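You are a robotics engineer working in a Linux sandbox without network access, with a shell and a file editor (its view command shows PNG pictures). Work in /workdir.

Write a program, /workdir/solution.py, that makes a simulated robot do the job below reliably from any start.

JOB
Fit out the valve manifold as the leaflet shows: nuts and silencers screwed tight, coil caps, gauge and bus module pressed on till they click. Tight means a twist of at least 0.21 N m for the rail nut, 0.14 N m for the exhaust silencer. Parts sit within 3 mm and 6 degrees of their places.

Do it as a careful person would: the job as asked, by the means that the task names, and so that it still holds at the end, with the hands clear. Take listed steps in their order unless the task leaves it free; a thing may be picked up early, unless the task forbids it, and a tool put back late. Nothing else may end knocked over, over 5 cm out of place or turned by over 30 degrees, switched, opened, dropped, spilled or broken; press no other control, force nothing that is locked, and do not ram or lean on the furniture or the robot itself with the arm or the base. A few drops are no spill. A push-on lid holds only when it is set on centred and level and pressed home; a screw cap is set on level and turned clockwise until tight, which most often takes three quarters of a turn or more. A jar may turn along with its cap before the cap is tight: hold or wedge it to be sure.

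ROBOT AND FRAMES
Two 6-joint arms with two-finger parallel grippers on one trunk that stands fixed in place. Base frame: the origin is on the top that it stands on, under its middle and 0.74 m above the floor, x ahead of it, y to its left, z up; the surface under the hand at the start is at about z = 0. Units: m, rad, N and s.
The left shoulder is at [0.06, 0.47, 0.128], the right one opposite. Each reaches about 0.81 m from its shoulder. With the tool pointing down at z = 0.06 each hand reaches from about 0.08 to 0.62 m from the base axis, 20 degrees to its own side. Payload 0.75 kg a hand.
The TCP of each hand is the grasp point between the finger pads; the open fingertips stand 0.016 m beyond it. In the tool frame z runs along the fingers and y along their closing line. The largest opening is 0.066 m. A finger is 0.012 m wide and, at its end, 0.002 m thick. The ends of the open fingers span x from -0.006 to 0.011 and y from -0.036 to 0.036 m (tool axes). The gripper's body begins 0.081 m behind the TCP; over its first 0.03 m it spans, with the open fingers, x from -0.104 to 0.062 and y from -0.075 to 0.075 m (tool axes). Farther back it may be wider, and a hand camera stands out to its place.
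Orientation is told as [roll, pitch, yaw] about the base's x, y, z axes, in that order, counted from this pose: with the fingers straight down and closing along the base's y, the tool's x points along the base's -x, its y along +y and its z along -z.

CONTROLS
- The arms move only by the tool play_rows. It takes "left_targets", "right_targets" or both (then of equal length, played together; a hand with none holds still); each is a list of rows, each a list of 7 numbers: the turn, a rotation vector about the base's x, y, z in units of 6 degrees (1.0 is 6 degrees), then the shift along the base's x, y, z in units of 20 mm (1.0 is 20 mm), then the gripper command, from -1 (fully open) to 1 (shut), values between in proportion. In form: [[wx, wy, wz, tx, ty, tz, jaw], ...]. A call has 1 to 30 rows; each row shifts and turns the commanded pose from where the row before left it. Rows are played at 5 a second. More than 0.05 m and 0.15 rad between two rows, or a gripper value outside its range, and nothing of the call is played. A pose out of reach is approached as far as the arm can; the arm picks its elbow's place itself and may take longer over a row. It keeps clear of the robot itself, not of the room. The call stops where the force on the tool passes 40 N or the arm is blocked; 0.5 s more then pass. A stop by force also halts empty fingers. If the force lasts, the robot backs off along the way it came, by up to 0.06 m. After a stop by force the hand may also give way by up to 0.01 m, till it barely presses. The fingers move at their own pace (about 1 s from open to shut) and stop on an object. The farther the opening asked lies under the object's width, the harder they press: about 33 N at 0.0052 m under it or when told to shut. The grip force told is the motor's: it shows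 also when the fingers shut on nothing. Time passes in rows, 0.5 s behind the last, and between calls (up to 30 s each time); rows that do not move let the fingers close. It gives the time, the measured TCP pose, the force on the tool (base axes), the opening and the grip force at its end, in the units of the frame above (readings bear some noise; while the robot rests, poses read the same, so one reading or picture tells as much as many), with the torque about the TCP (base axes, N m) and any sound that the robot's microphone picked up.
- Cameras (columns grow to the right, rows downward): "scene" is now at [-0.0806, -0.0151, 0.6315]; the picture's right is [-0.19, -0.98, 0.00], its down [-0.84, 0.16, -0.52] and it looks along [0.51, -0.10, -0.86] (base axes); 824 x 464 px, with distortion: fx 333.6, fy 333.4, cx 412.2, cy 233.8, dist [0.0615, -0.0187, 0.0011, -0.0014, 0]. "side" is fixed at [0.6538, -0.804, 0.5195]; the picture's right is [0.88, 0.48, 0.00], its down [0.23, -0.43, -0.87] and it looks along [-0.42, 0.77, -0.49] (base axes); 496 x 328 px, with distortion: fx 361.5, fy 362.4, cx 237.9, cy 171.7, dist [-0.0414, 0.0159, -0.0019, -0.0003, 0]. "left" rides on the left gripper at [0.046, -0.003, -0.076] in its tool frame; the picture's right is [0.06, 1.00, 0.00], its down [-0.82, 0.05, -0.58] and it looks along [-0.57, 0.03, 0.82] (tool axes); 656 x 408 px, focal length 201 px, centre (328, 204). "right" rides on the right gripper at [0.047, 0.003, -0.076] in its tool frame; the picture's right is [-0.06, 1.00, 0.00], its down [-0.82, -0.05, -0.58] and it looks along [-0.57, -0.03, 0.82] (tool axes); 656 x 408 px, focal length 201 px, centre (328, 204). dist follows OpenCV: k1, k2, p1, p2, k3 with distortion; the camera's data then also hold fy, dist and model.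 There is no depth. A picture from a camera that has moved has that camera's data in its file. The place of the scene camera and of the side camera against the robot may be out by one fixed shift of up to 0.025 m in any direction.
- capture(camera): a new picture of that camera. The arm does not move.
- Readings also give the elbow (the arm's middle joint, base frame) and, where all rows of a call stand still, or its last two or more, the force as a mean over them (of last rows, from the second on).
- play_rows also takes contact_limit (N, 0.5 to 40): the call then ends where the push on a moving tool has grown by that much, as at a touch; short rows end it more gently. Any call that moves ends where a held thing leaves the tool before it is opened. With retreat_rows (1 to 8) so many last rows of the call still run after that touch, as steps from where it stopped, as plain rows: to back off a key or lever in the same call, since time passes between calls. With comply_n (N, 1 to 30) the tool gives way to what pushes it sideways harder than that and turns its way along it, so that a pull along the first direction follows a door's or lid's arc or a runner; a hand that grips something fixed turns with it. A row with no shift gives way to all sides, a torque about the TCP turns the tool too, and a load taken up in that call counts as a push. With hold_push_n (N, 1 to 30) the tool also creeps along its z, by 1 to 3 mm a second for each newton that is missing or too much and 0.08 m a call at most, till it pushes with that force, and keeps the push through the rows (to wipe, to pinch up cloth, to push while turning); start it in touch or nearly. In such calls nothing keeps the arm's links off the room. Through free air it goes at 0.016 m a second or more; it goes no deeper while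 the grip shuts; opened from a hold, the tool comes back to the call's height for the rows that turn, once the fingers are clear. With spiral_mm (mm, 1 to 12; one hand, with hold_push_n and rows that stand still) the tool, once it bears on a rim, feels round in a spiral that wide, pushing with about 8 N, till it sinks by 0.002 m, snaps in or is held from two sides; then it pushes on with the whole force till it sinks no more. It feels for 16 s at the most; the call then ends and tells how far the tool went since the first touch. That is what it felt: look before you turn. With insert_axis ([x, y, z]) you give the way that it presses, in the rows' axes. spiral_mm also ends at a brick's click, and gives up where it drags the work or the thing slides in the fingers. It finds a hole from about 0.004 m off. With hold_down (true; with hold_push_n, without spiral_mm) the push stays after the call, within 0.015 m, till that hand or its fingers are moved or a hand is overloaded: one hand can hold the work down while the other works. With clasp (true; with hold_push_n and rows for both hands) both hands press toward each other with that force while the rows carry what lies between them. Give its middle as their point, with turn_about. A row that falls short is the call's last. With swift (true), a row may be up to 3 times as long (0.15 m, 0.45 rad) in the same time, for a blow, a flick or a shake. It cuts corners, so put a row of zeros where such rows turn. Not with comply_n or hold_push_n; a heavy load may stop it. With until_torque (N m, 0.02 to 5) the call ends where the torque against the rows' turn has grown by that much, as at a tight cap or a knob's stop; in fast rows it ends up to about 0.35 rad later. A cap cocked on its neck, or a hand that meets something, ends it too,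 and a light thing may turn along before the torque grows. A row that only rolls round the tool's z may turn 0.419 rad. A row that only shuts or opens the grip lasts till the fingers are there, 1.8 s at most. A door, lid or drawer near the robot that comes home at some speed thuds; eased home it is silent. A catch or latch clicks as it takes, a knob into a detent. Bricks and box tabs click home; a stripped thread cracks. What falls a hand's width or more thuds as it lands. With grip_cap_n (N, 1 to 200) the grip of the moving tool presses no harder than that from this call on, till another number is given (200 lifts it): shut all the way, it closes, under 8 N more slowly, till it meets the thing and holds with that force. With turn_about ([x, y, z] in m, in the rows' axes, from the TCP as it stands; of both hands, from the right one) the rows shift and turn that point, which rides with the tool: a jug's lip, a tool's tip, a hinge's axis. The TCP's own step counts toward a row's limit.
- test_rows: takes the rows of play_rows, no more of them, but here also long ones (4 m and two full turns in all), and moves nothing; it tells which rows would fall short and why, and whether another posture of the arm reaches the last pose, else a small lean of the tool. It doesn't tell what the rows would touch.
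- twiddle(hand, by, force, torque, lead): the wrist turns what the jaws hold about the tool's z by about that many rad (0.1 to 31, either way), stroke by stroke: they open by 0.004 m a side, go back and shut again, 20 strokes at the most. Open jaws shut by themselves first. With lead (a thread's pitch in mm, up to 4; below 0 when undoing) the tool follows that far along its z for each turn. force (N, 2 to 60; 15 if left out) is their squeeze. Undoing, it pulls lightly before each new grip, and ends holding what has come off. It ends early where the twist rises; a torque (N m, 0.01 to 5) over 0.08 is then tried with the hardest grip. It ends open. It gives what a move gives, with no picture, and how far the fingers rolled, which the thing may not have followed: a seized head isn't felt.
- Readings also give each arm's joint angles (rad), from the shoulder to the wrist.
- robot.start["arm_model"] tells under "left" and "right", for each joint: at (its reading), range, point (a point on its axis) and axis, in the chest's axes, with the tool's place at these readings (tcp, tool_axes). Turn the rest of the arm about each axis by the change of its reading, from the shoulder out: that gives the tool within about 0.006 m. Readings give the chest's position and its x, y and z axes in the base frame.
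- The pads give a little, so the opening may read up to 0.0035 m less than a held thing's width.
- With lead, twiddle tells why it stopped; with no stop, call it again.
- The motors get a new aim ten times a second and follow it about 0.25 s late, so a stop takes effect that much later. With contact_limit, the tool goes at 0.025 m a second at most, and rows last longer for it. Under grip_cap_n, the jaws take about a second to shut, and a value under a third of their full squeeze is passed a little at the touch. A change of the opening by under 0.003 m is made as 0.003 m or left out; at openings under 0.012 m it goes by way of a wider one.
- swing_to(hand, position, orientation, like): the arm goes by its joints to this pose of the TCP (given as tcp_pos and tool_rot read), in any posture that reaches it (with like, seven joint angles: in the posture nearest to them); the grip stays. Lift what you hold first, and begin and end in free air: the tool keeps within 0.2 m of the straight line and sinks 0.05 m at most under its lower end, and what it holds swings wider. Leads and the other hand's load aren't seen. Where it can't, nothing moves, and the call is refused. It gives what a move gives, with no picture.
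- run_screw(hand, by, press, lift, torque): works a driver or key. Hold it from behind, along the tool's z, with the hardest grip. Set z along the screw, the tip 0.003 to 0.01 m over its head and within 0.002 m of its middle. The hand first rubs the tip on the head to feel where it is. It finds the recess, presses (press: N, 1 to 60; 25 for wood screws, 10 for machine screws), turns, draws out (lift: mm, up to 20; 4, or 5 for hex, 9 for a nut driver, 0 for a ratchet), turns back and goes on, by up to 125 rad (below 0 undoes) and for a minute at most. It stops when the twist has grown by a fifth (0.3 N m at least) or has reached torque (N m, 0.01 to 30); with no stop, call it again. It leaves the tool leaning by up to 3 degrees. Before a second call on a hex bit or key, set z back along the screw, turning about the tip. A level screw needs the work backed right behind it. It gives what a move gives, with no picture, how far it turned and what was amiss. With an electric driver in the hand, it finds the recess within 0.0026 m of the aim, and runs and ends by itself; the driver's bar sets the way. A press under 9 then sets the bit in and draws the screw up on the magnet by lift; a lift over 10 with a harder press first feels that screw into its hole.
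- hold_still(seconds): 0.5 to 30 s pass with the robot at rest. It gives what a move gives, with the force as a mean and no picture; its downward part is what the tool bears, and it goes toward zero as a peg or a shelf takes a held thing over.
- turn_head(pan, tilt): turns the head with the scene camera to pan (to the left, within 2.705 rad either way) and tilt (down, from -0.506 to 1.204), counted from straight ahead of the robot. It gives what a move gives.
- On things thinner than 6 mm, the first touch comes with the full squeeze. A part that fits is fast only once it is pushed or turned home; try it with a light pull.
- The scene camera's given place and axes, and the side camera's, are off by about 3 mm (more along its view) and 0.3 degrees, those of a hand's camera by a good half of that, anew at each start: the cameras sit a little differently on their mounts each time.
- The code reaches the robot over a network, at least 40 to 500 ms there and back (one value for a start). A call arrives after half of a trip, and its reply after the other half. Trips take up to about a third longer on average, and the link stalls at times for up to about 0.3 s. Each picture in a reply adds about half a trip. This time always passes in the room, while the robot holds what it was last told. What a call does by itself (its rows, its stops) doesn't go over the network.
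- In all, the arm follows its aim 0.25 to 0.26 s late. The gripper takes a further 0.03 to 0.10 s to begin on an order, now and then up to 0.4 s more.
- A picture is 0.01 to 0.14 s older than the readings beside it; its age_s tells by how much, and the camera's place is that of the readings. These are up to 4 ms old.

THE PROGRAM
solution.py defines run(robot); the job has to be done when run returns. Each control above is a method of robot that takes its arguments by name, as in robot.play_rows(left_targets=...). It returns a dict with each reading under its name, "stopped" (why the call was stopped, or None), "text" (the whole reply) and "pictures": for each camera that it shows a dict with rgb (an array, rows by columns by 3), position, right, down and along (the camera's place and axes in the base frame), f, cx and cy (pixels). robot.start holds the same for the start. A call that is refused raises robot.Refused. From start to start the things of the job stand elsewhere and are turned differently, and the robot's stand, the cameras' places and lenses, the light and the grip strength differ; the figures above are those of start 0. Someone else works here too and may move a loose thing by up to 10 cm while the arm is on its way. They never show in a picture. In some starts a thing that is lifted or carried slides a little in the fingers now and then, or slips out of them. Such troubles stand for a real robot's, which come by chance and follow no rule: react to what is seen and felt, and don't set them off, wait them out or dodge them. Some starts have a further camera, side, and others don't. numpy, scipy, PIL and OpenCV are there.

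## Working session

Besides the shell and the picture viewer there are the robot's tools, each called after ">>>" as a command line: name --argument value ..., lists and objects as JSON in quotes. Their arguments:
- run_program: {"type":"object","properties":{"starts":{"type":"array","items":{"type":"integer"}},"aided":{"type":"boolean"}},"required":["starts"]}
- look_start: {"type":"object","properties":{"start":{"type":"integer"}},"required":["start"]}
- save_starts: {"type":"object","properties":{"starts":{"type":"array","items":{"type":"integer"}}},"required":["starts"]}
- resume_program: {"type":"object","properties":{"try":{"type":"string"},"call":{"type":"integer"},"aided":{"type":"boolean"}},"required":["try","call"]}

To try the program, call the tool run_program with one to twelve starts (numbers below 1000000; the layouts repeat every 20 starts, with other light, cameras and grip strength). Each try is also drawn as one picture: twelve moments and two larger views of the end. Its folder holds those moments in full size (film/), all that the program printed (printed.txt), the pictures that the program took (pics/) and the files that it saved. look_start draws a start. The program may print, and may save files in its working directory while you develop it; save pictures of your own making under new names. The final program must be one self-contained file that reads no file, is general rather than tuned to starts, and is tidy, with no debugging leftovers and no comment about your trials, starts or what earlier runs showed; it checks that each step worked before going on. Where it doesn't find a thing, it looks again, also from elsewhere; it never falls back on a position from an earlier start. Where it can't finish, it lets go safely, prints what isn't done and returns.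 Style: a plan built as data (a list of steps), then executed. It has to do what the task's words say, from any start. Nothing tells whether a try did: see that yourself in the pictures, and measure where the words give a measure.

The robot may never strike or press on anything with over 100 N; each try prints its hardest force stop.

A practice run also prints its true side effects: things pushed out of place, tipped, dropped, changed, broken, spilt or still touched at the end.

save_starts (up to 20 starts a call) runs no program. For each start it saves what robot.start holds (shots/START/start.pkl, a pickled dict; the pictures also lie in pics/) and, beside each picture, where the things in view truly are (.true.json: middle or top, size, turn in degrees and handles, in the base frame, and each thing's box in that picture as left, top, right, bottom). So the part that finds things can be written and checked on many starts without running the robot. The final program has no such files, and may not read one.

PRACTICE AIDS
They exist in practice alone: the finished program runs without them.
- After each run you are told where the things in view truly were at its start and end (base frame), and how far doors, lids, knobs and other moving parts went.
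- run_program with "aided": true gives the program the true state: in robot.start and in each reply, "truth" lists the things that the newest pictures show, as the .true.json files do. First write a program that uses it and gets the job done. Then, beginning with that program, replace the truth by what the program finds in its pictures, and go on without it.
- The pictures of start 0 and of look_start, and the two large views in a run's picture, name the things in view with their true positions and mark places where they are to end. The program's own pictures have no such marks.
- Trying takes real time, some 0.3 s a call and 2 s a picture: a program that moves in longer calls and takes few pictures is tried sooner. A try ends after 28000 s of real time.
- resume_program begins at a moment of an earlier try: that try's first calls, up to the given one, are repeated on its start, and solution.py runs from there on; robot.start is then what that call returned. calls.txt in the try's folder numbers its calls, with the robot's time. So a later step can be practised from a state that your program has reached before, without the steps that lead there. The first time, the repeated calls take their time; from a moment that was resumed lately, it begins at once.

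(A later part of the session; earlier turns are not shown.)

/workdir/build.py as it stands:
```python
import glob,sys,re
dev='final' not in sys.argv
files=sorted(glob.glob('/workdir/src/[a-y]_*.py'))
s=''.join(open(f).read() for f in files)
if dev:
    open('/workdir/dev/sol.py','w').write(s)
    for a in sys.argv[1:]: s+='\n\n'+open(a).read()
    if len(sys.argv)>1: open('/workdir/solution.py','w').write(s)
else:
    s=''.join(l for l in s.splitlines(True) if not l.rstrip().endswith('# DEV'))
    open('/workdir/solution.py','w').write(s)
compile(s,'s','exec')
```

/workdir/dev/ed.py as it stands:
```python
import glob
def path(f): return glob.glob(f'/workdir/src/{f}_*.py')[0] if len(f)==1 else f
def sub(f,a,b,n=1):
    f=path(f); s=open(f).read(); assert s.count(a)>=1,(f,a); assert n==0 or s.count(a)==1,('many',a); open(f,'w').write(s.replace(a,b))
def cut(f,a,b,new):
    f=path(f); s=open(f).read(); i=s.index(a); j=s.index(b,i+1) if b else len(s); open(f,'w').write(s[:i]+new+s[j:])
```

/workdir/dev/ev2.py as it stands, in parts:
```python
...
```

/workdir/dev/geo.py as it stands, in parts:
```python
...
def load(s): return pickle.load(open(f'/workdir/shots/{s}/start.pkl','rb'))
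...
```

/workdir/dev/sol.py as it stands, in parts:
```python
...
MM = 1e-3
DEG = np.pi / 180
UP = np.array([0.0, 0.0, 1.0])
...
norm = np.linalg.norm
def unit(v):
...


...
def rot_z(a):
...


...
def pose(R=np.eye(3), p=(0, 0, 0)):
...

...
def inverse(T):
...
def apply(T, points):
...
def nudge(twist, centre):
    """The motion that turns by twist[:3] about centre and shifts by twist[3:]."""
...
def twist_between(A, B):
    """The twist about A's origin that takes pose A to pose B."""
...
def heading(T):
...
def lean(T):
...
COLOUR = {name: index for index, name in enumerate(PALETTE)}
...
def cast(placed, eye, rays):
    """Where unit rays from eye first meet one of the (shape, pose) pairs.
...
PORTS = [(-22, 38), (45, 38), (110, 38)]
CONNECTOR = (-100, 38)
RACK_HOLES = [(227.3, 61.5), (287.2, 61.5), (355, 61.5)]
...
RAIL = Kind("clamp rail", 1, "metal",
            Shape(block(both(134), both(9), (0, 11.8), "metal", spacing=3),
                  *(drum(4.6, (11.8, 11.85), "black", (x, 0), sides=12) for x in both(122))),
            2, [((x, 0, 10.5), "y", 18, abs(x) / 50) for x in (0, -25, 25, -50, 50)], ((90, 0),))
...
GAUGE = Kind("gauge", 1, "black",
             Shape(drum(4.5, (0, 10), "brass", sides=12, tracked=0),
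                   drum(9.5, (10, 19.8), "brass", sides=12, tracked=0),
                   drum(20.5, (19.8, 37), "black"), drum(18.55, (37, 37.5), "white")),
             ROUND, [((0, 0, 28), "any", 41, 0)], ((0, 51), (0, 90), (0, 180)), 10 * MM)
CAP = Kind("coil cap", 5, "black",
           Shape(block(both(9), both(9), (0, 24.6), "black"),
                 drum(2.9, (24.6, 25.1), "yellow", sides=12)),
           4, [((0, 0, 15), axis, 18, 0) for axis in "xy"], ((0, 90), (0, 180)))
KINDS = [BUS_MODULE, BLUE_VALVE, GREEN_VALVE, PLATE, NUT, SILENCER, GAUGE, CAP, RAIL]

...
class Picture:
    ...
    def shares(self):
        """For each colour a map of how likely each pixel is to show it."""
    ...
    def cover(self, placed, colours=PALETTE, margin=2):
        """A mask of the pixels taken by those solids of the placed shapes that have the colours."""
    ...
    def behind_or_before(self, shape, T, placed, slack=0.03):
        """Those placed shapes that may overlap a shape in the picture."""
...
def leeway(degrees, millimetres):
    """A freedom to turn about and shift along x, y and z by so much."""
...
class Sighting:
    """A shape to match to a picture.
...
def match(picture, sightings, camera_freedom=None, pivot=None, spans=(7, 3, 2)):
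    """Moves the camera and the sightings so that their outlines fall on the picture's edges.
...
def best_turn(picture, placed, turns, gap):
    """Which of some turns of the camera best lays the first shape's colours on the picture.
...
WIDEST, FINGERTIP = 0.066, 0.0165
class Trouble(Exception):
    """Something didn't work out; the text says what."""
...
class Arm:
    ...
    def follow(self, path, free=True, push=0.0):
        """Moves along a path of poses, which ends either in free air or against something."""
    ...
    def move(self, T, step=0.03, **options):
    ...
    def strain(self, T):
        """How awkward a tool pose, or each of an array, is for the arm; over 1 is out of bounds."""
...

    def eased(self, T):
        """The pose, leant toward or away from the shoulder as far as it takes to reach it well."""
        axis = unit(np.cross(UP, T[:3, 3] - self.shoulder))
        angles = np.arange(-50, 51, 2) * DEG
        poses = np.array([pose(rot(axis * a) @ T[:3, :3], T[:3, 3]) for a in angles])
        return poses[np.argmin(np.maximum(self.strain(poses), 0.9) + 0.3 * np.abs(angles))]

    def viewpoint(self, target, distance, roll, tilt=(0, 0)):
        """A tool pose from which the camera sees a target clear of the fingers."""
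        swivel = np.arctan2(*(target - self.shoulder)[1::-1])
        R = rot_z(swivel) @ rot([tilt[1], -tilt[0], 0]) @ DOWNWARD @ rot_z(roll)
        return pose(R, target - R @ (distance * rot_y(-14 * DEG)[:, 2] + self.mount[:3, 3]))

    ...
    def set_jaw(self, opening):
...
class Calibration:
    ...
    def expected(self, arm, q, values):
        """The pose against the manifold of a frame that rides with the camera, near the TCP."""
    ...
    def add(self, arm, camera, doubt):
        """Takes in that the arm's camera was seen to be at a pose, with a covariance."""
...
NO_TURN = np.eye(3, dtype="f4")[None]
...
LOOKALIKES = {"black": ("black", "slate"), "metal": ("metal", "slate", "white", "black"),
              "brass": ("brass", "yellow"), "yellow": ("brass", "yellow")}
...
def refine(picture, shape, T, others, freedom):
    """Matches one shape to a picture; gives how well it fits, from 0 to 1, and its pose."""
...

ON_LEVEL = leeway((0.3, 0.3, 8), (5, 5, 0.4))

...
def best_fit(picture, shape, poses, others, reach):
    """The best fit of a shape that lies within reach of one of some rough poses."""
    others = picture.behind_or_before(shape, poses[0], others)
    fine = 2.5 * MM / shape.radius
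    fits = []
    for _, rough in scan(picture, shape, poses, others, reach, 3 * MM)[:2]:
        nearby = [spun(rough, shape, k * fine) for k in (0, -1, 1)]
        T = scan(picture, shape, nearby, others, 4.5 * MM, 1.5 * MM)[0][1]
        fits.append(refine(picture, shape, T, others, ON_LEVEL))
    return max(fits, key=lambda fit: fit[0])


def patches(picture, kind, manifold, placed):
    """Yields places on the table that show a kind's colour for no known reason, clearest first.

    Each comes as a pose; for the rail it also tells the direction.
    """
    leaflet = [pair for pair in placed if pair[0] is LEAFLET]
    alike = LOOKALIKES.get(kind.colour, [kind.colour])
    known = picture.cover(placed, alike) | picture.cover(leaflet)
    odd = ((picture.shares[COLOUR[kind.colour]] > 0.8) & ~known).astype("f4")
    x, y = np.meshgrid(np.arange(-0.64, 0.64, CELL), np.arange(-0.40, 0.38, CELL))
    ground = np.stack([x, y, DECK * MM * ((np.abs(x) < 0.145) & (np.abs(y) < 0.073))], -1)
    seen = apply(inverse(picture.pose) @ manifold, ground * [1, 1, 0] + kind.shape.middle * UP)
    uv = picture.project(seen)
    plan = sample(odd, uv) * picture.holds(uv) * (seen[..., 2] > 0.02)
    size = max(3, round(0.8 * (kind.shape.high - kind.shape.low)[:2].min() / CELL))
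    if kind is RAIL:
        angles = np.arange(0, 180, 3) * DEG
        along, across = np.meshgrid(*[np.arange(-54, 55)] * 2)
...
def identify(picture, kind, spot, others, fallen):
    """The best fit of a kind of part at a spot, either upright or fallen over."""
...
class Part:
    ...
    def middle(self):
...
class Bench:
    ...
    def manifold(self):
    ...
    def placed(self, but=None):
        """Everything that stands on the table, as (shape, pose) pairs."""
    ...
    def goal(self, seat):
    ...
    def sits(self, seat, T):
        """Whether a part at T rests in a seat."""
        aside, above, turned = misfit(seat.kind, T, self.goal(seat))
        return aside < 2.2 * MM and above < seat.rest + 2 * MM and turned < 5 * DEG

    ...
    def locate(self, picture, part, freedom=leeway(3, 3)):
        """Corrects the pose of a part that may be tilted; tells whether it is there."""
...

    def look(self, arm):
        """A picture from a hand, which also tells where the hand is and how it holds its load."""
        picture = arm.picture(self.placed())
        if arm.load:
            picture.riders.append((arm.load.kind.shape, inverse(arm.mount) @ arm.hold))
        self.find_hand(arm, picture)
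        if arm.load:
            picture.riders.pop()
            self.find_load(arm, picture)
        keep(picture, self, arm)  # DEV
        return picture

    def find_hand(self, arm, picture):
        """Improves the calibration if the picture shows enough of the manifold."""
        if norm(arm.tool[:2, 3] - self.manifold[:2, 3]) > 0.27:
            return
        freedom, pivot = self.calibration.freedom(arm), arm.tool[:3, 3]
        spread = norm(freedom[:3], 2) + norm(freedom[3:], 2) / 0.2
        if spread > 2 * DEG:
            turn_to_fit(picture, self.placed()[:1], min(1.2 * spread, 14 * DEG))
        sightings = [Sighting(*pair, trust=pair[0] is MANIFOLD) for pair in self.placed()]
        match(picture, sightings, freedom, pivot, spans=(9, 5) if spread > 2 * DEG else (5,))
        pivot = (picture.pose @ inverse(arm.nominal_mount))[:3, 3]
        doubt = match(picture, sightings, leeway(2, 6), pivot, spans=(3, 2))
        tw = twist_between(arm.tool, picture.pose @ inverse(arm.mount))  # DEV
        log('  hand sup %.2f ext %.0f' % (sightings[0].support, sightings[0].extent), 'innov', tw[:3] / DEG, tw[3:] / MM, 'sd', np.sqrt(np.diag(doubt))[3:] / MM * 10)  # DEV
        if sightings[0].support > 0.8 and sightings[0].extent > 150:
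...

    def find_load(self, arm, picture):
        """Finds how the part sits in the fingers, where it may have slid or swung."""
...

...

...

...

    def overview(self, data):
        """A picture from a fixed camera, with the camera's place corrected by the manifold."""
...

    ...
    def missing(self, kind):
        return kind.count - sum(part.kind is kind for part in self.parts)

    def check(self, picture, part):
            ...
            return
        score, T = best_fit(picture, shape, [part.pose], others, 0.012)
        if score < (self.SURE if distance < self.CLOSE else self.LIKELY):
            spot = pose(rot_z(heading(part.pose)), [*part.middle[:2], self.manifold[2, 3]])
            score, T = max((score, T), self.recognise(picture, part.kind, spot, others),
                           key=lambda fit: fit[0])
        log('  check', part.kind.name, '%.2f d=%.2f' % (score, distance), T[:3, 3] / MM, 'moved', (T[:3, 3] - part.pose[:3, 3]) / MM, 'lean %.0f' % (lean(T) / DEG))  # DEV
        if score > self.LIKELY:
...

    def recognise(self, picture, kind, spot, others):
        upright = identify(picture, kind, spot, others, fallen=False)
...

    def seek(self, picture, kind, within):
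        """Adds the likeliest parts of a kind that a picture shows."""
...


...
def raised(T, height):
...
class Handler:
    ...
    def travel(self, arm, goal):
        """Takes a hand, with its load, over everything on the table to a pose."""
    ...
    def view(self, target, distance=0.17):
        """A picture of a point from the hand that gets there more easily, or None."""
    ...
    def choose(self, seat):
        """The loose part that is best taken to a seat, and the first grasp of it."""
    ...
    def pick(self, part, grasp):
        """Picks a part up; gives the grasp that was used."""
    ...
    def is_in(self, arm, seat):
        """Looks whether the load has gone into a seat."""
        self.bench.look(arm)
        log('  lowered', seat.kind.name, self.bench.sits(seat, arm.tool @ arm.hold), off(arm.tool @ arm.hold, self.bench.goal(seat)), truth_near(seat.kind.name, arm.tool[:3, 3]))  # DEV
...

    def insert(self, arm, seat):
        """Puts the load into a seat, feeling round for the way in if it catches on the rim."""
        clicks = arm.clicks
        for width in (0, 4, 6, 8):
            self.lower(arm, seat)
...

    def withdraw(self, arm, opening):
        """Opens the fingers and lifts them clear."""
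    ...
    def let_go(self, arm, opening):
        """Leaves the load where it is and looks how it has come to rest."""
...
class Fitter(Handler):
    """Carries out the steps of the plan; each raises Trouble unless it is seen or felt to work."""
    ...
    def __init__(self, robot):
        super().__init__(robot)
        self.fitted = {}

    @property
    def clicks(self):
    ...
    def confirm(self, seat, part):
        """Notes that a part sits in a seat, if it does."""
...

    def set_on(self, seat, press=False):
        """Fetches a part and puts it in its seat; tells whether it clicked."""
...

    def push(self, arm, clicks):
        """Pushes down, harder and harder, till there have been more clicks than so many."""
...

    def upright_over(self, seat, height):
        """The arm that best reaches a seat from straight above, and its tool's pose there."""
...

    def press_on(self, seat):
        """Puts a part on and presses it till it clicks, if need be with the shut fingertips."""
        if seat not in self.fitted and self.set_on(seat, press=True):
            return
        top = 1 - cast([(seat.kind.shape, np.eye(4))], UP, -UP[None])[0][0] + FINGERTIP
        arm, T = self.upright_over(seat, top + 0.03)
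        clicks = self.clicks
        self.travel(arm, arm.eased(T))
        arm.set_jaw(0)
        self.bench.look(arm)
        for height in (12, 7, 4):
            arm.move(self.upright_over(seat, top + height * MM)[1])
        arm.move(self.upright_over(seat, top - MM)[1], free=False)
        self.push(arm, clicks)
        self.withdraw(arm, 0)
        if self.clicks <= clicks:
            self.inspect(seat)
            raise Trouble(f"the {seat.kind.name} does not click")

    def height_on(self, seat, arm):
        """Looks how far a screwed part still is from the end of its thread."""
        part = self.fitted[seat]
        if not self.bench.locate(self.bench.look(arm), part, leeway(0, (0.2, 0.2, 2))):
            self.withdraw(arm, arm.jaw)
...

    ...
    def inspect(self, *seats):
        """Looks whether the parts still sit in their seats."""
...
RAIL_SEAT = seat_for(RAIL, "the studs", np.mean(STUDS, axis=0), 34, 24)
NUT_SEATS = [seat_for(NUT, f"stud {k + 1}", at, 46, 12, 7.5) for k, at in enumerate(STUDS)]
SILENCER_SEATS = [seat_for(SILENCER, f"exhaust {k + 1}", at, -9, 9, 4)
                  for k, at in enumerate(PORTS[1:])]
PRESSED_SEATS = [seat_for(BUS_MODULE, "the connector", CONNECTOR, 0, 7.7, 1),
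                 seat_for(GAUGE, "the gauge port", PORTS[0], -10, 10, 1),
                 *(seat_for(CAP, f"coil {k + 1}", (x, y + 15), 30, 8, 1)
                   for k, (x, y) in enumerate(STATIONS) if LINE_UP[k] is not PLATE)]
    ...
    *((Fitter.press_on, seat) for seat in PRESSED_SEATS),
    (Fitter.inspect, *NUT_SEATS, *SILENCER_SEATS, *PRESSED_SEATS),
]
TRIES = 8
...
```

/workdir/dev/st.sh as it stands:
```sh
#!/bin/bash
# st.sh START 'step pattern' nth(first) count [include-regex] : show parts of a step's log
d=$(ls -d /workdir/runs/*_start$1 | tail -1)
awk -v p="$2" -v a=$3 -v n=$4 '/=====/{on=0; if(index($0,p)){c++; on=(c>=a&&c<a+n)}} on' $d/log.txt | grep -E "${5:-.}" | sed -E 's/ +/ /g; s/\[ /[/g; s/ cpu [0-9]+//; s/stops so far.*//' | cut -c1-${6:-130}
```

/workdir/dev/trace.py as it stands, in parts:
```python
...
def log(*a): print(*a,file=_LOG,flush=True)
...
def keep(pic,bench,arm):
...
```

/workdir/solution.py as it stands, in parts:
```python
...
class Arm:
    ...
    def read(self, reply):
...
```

View /workdir/v/a.png

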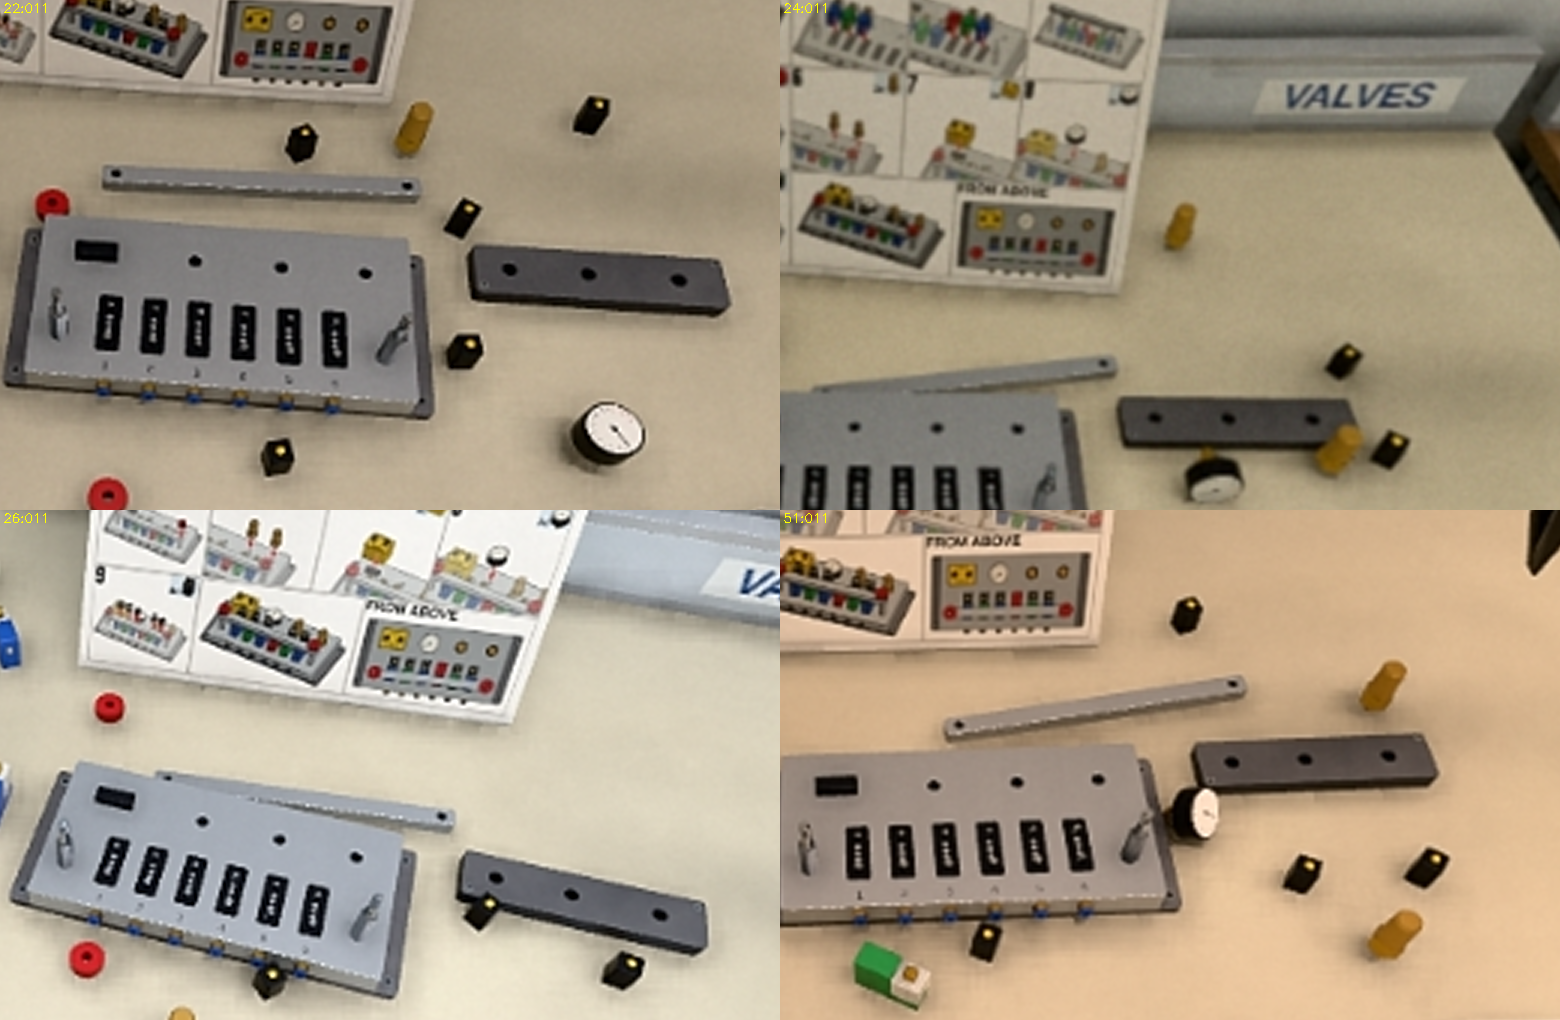

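```bash
cd /workdir/dev && export OMP_NUM_THREADS=1 && cat > /tmp/e.py <<'E'
import sys;sys.path.insert(0,'/workdir/dev')
from ed import *
sub('c','CONNECTOR = (-100, 38)','CONNECTOR = (-100, 38)')
sub('c','SILENCER, GAUGE, CAP, RAIL]','SILENCER, CAP, RAIL, GAUGE]')
sub('f','''    alike = LOOKALIKES.get(kind.colour, [kind.colour])
    known = picture.cover(placed, alike) | picture.cover(leaflet)
    odd = ((picture.shares[COLOUR[kind.colour]] > 0.8) & ~known).astype("f4")
''','''    shown = ("black", "white", "metal") if kind is GAUGE else (kind.colour,)
    known = picture.cover(placed, LOOKALIKES.get(shown[-1], shown)) | picture.cover(leaflet)
    odd = ((picture.shares[[COLOUR[name] for name in shown]].max(0) > 0.8) & ~known).astype("f4")
''')
sub('g','return aside < 2.2 * MM and above < seat.rest + 2 * MM and turned < 5 * DEG','return aside < 3.5 * MM and above < seat.rest + 2.5 * MM and turned < 7 * DEG')
cut('g','    def look(self, arm):','    def find_hand','''    def look(self, arm, touching=False):
        """A picture from a hand, which also tells where the hand is and how it holds its load."""
        picture = arm.picture(self.placed())
        if arm.load:
            picture.riders.append((arm.load.kind.shape, inverse(arm.mount) @ arm.hold))
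        self.find_hand(arm, picture)
        if arm.load:
            picture.riders.pop()
            self.find_load(arm, picture, touching)
        keep(picture, self, arm)  # DEV
        return picture

''')
cut('g','    def find_load(','    def overview','''    def find_load(self, arm, picture, touching):
        """Finds how the part sits in the fingers, where it may have slid or swung.

        A part that is touching its seat shows badly, so then only a clear change counts.
        """
        shape, tool = arm.load.kind.shape, arm.tool
        sliding = np.kron(np.eye(2), tool[:3, :3]) @ leeway((1, 3, 1), (1.5, 0.5, 1.2))
        others = picture.behind_or_before(shape, tool @ arm.hold, self.placed())

        def fit(T, freedom=sliding):
            sighting = Sighting(shape, T, freedom, trust=0.3)
            match(picture, [sighting] + [Sighting(*other, trust=0) for other in others])
            return sighting

        def colours(T):
            return best_turn(picture, [(shape, T)] + others, NO_TURN, 4)[0]

        def merit(sighting):
            return sighting.support ** 2 * sighting.extent * (1.35 if sighting is expected else 1)

        best = expected = fit(tool @ arm.hold, None if touching else sliding)
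        if expected.support < 0.85:
            slid = [tool @ nudge(np.r_[0, a * DEG, 0, x * MM, 0, z * MM], UP * 0.01) @ arm.hold
                    for a in range(-24, 25, 12) for x in range(-8, 9, 4) for z in range(-8, 9, 4)]
            rivals = sorted(slid, key=colours)[-4:] + [tool @ arm.hold]
            best = max(expected, *map(fit, rivals), key=merit)
        tw = twist_between(arm.hold, inverse(tool) @ best.pose)  # DEV
        log('  load sup %.2f>%.2f ext %.0f' % (expected.support, best.support, best.extent), 'change', tw[:3] / DEG, tw[3:] / MM)  # DEV
        if best.support > 0.55:
            arm.hold = inverse(tool) @ best.pose

''')
sub('g','return kind.count - sum(part.kind is kind for part in self.parts)','return max(kind.count - sum(part.kind is kind for part in self.parts), 0)')
cut('g','        score, T = best_fit(picture, shape, [part.pose], others, 0.012)',"        log('  check'",'''        score, T = best_fit(picture, shape, [part.pose], others, 0.012)
        if self.credit(part.kind, score, T) < (self.SURE if distance < self.CLOSE else self.LIKELY):
            spot = pose(rot_z(heading(part.pose)), [*part.middle[:2], self.manifold[2, 3]])
            score, T = self.recognise(picture, part.kind, spot, others, (score, T))
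''')
cut('g','    def recognise(','    def seek','''    def credit(self, kind, score, T):
        """A fit's score, less what speaks against a part having fallen over."""
        return score - (lean(T) > 20 * DEG) * (0.06 if kind in self.upset else 0.2)

    def recognise(self, picture, kind, spot, others, *fits):
        """The most credible fit of a kind of part at a spot, counting in some known fits."""
        upright = identify(picture, kind, spot, others, fallen=False)
        close = norm(spot[:3, 3] - picture.pose[:3, 3]) < self.CLOSE
        if kind in self.upset or close and upright[0] < self.SURE:
            fits += (identify(picture, kind, spot, others, fallen=True),)
        return max((upright, *fits), key=lambda fit: self.credit(kind, *fit))

''')
sub('i','''        """Looks whether the load has gone into a seat."""
        self.bench.look(arm)''','''        """Looks whether the load has gone into a seat."""
        self.bench.look(arm, touching=True)''')
sub('i','for width in (0, 4, 6, 8):','for width in (0, 3, 4, 0, 6, 8):')
sub('k','46, 12, 7.5)','46, 12, 8.3)')
sub('k','-9, 9, 4)','-9, 9, 3.7)')
sub('k','CONNECTOR, 0, 7.7, 1)','np.add(CONNECTOR, (-1.1, -0.2)), 0, 7.7, 3)')
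sub('k','PORTS[0], -10, 10, 1)','PORTS[0], -8, 8.5, 1)')
sub('k','30, 8, 1)','29, 8, 1)')
E
python /tmp/e.py; cd .. && python build.py && cd dev && python ev2.py
```

```text
019_start65 [] [(array([ 243., -343.]), 0)]
020_start20 [] [(array([ 545., -325.]), 0)]
020_start21 [] [(array([ 485., -304.]), 0)]
020_start22 [] [(array([ 205., -323.]), 0)]
020_start23 [] [(array([ 453., -132.]), 0)]
020_start24 [] [(array([ 343., -262.]), 90)]
020_start26 [] [(array([153., -65.]), 0)]
020_start28 [] [(array([ 547., -427.]), 0)]
020_start51 [] [(array([ 348., -276.]), 51)]
```

```bash
cd /workdir/dev && export OMP_NUM_THREADS=1 && cat > /tmp/e.py <<'E'
import sys;sys.path.insert(0,'/workdir/dev')
from ed import *
sub('f','ON_LEVEL = leeway((0.3, 0.3, 8), (5, 5, 0.4))','STANDING, TUMBLED = leeway((0.3, 0.3, 8), (5, 5, 0.4)), leeway((3, 3, 8), (5, 5, 0.8))')
sub('f','fits.append(refine(picture, shape, T, others, ON_LEVEL))','fits.append(refine(picture, shape, T, others, TUMBLED if lean(T) > 0.1 else STANDING))')
sub('j','''        self.fitted = {}
''','''        self.fitted, self.clicks_before, self.tried = {}, {}, set()
''')
cut('j','    def set_on(','    def push(','''    def look_into(self, seat):
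        """Looks whether an earlier try has left a part in a seat after all."""
        bench, known = self.bench, self.bench.parts
        part = Part(seat.kind, raised(bench.goal(seat), seat.rest), bench.CLOSE)
        picture = self.view(part.middle)
        bench.parts = [other for other in known if other.kind is not seat.kind
                       or norm(other.middle - part.middle) > 0.02] + [part]
        if picture and bench.locate(picture, part, leeway(1, 1)) and bench.sits(seat, part.pose):
            self.confirm(seat, part)
        else:
            bench.parts = known
        self.tried.remove(seat)

    def set_on(self, seat):
        """Fetches a part and puts it in its seat, with a push if it is one that clicks."""
        if seat in self.tried:
            self.look_into(seat)
        for _ in range(6):
            if seat in self.fitted:
                return
            part, grasp = self.choose(seat)
            grasp = self.pick(part, grasp)
            arm, arrived = grasp.arm, grasp.seat.name == seat.name
            if arrived:
                self.tried.add(seat)
            self.insert(arm, grasp.seat)
            if arrived and seat in self.clicks_before and self.push(arm, seat):
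                part.pose = self.bench.goal(grasp.seat)
                self.withdraw(arm, grasp.drop_opening)
            else:
                self.let_go(arm, grasp.drop_opening)
            if arrived:
                self.confirm(seat, part)
        raise Trouble(f"the {seat.kind.name} can't be turned the right way")

    def clicked(self, seat):
        return self.clicks > self.clicks_before.setdefault(seat, self.clicks)

''')
cut('j','    def push(','    def upright_over','''    def push(self, arm, seat):
        """Pushes down, harder and harder; tells whether the part in a seat clicks."""
        T = raised(arm.tool, -1.5 * MM)
        for force in self.PUSHES:
            if self.clicked(seat) or not arm.follow([T], free=False, push=force):
                break
            log('   pushed', force)  # DEV
        return self.clicked(seat)

''')
cut('j','    def press_on(','    def height_on','''    def press_on(self, seat):
        """Puts a part on and presses it till it clicks, if need be with the shut fingertips."""
        self.clicks_before.setdefault(seat, self.clicks)
        if seat not in self.fitted:
            self.set_on(seat)
        if self.clicked(seat):
            return
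        top = 1 - cast([(seat.kind.shape, np.eye(4))], UP, -UP[None])[0][0] + FINGERTIP
        arm, T = self.upright_over(seat, top)
        T = arm.eased(T, FINGERTIP)
        self.travel(arm, arm.eased(raised(T, 0.03)))
        arm.set_jaw(0)
        self.bench.look(arm)
        for height in (12, 7, 4):
            arm.move(raised(T, height * MM))
        arm.move(raised(T, -MM), free=False)
        self.push(arm, seat)
        self.withdraw(arm, 0)
        if not self.clicked(seat):
            self.inspect(seat)
            raise Trouble(f"the {seat.kind.name} does not click")

''')
sub('j','return self.clicks > self.clicks_before.setdefault(seat, self.clicks)','return self.clicks > self.clicks_before[seat]')
cut('e','    def eased(','    def viewpoint','''    def eased(self, T, pivot=0.0):
        """The pose, leant about a point on its axis as far as it takes to reach it well."""
        axis, centre = unit(np.cross(UP, T[:3, 3] - self.shoulder)), apply(T, UP * pivot)
        angles = np.arange(-50, 51, 2) * DEG
        poses = np.array([nudge(np.r_[axis * a, 0, 0, 0], centre) @ T for a in angles])
        return poses[np.argmin(np.maximum(self.strain(poses), 0.9) + 0.3 * np.abs(angles))]

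''')
sub('k','''    (Fitter.inspect, *NUT_SEATS, *SILENCER_SEATS, *PRESSED_SEATS),
''','')
E
python /tmp/e.py; cd .. && python build.py; dev/st.sh 22 'clamp rail' 1 4 'choose|check|found|TROUBLE|miss|pic|====' 120 | head -50
```

```text
===== set on clamp rail (the studs)
 choose right cost 1.1 the studs [425.9 -76.5 -0.5] slant 0
 pic 60
 check coil cap 0.82 d=0.14 [468.5 -110.4 -0.6] moved [0.5 0.5 -0.1] lean 0
 check clamp rail 0.96 d=0.14 [426. -74.4 -1.2] moved [0.1 2. -0.7] lean 0
 pic 61
 check coil cap 0.86 d=0.14 [468.6 -110.5 -1. ] moved [0.1 -0.1 -0.4] lean 0
 check clamp rail 0.97 d=0.15 [425.6 -73.6 -1.6] moved [-0.4 0.8 -0.3] lean 0
 pick miss [0.3 -0.4 -1.3] cost 1.0
TROUBLE the fingers missed the clamp rail
===== set on clamp rail (the studs)
 choose right cost 1.4 the studs [425.6 -73.6 -1.6] slant 0
 pic 62
 check clamp rail 0.07 d=0.15 [402.5 -84.4 -0.5] moved [-23.2 -10.8 1. ] lean 0
 check exhaust silencer 0.93 d=0.22 [480.5 -203.2 -0.4] moved [1.3 -1.1 0. ] lean 0
 found clamp rail 0.84 [391.8 -67.7 10. ] lean 91
TROUBLE the clamp rail is not where it was
===== set on clamp rail (the studs)
TROUBLE no clamp rail was found that can be gripped
===== set on clamp rail (the studs)
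 pic 63
 check coil cap 0.88 d=0.25 [469.4 -111. -1.2] moved [0.2 -0.8 -0.1] lean 0
 check exhaust silencer 0.89 d=0.30 [480.8 -201.9 -0.6] moved [-0.5 0.9 -0. ] lean 0
 check coil cap 0.93 d=0.30 [171. -94.4 -0.8] moved [-0.7 -0.4 -0.3] lean 0
 check coil cap 0.89 d=0.31 [400.5 -242.4 -0.7] moved [0.2 -0.8 -0.1] lean 0
 found clamp rail 0.95 [386.9 -64.9 -1.3] lean 1
 choose right cost 3.7 the studs [386.9 -64.9 -1.3] slant 8
 pic 64
 check clamp rail 0.88 d=0.15 [386.2 -67.4 -2.6] moved [-0.7 -2.6 -1.2] lean 0
 pick miss [-0.7 0.2 -0.7] cost 3.8
 pic 65
 pic 66
 pic 67
 pic 68
 pic 69
```

```bash
cd /workdir && cat > dev/lint.py <<'E'
import ast,sys,builtins,dis,types,numpy as np,cv2,itertools,collections
f=sys.argv[1] if len(sys.argv)>1 else '/workdir/solution.py'
src=open(f).read();tree=ast.parse(src);code=compile(src,f,'exec')
def walk(c):
    yield c
    for k in c.co_consts:
        if isinstance(k,types.CodeType): yield from walk(k)
defined={i.argval for i in dis.get_instructions(code) if i.opname in('STORE_NAME','STORE_GLOBAL')}
used=set()
for c in walk(code):
    loc={i.argval for i in dis.get_instructions(c) if i.opname=='STORE_NAME'}
    for i in dis.get_instructions(c):
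        if i.opname in('LOAD_GLOBAL','LOAD_NAME'):
            used.add(i.argval)
            if i.argval not in defined|loc and not hasattr(builtins,i.argval) and not i.argval.startswith('__'): print('undefined',i.argval,c.co_name)
print('unused globals',sorted(defined-used-{'run','__doc__'}))
attrs={n.attr for n in ast.walk(tree) if isinstance(n,ast.Attribute) and isinstance(n.ctx,ast.Load)}
own={n.attr for n in ast.walk(tree) if isinstance(n,ast.Attribute) and isinstance(n.ctx,ast.Store)}
for c in ast.walk(tree):
    if isinstance(c,ast.ClassDef):
        for b in c.body:
            if isinstance(b,ast.FunctionDef): own.add(b.name)
            elif isinstance(b,(ast.Assign,ast.AnnAssign)): own|={n.id for n in ast.walk(b) if isinstance(n,ast.Name) and isinstance(n.ctx,ast.Store)}
lib=set().union(*[dir(x) for x in(np,np.ndarray,np.linalg,cv2,itertools,list,dict,set,str)])
print('unknown attrs',sorted(attrs-own-lib));print('unused attrs',sorted(a for a in own-attrs if not a.startswith('__')))
print('long lines',[(k+1,len(l)) for k,l in enumerate(src.splitlines()) if len(l)>100 and not l.endswith('DEV')][:60])
E
python build.py final && python dev/lint.py; python build.py dev/trace.py
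```

```text
unused globals []
unknown attrs ['Refused', 'capture', 'equations', 'neighbors', 'play_rows', 'simplices', 'start', 'swing_to']
unused attrs ['doubt', 'force']
long lines [(274, 101), (347, 101), (348, 101), (417, 101), (811, 104), (912, 101), (1194, 101), (1217, 106), (1378, 102), (1434, 103), (1440, 112), (1639, 101), (1661, 102), (1695, 103), (1712, 101), (1727, 101), (1761, 107), (1763, 101), (1999, 103), (2019, 101), (2031, 102), (2135, 103)]
```

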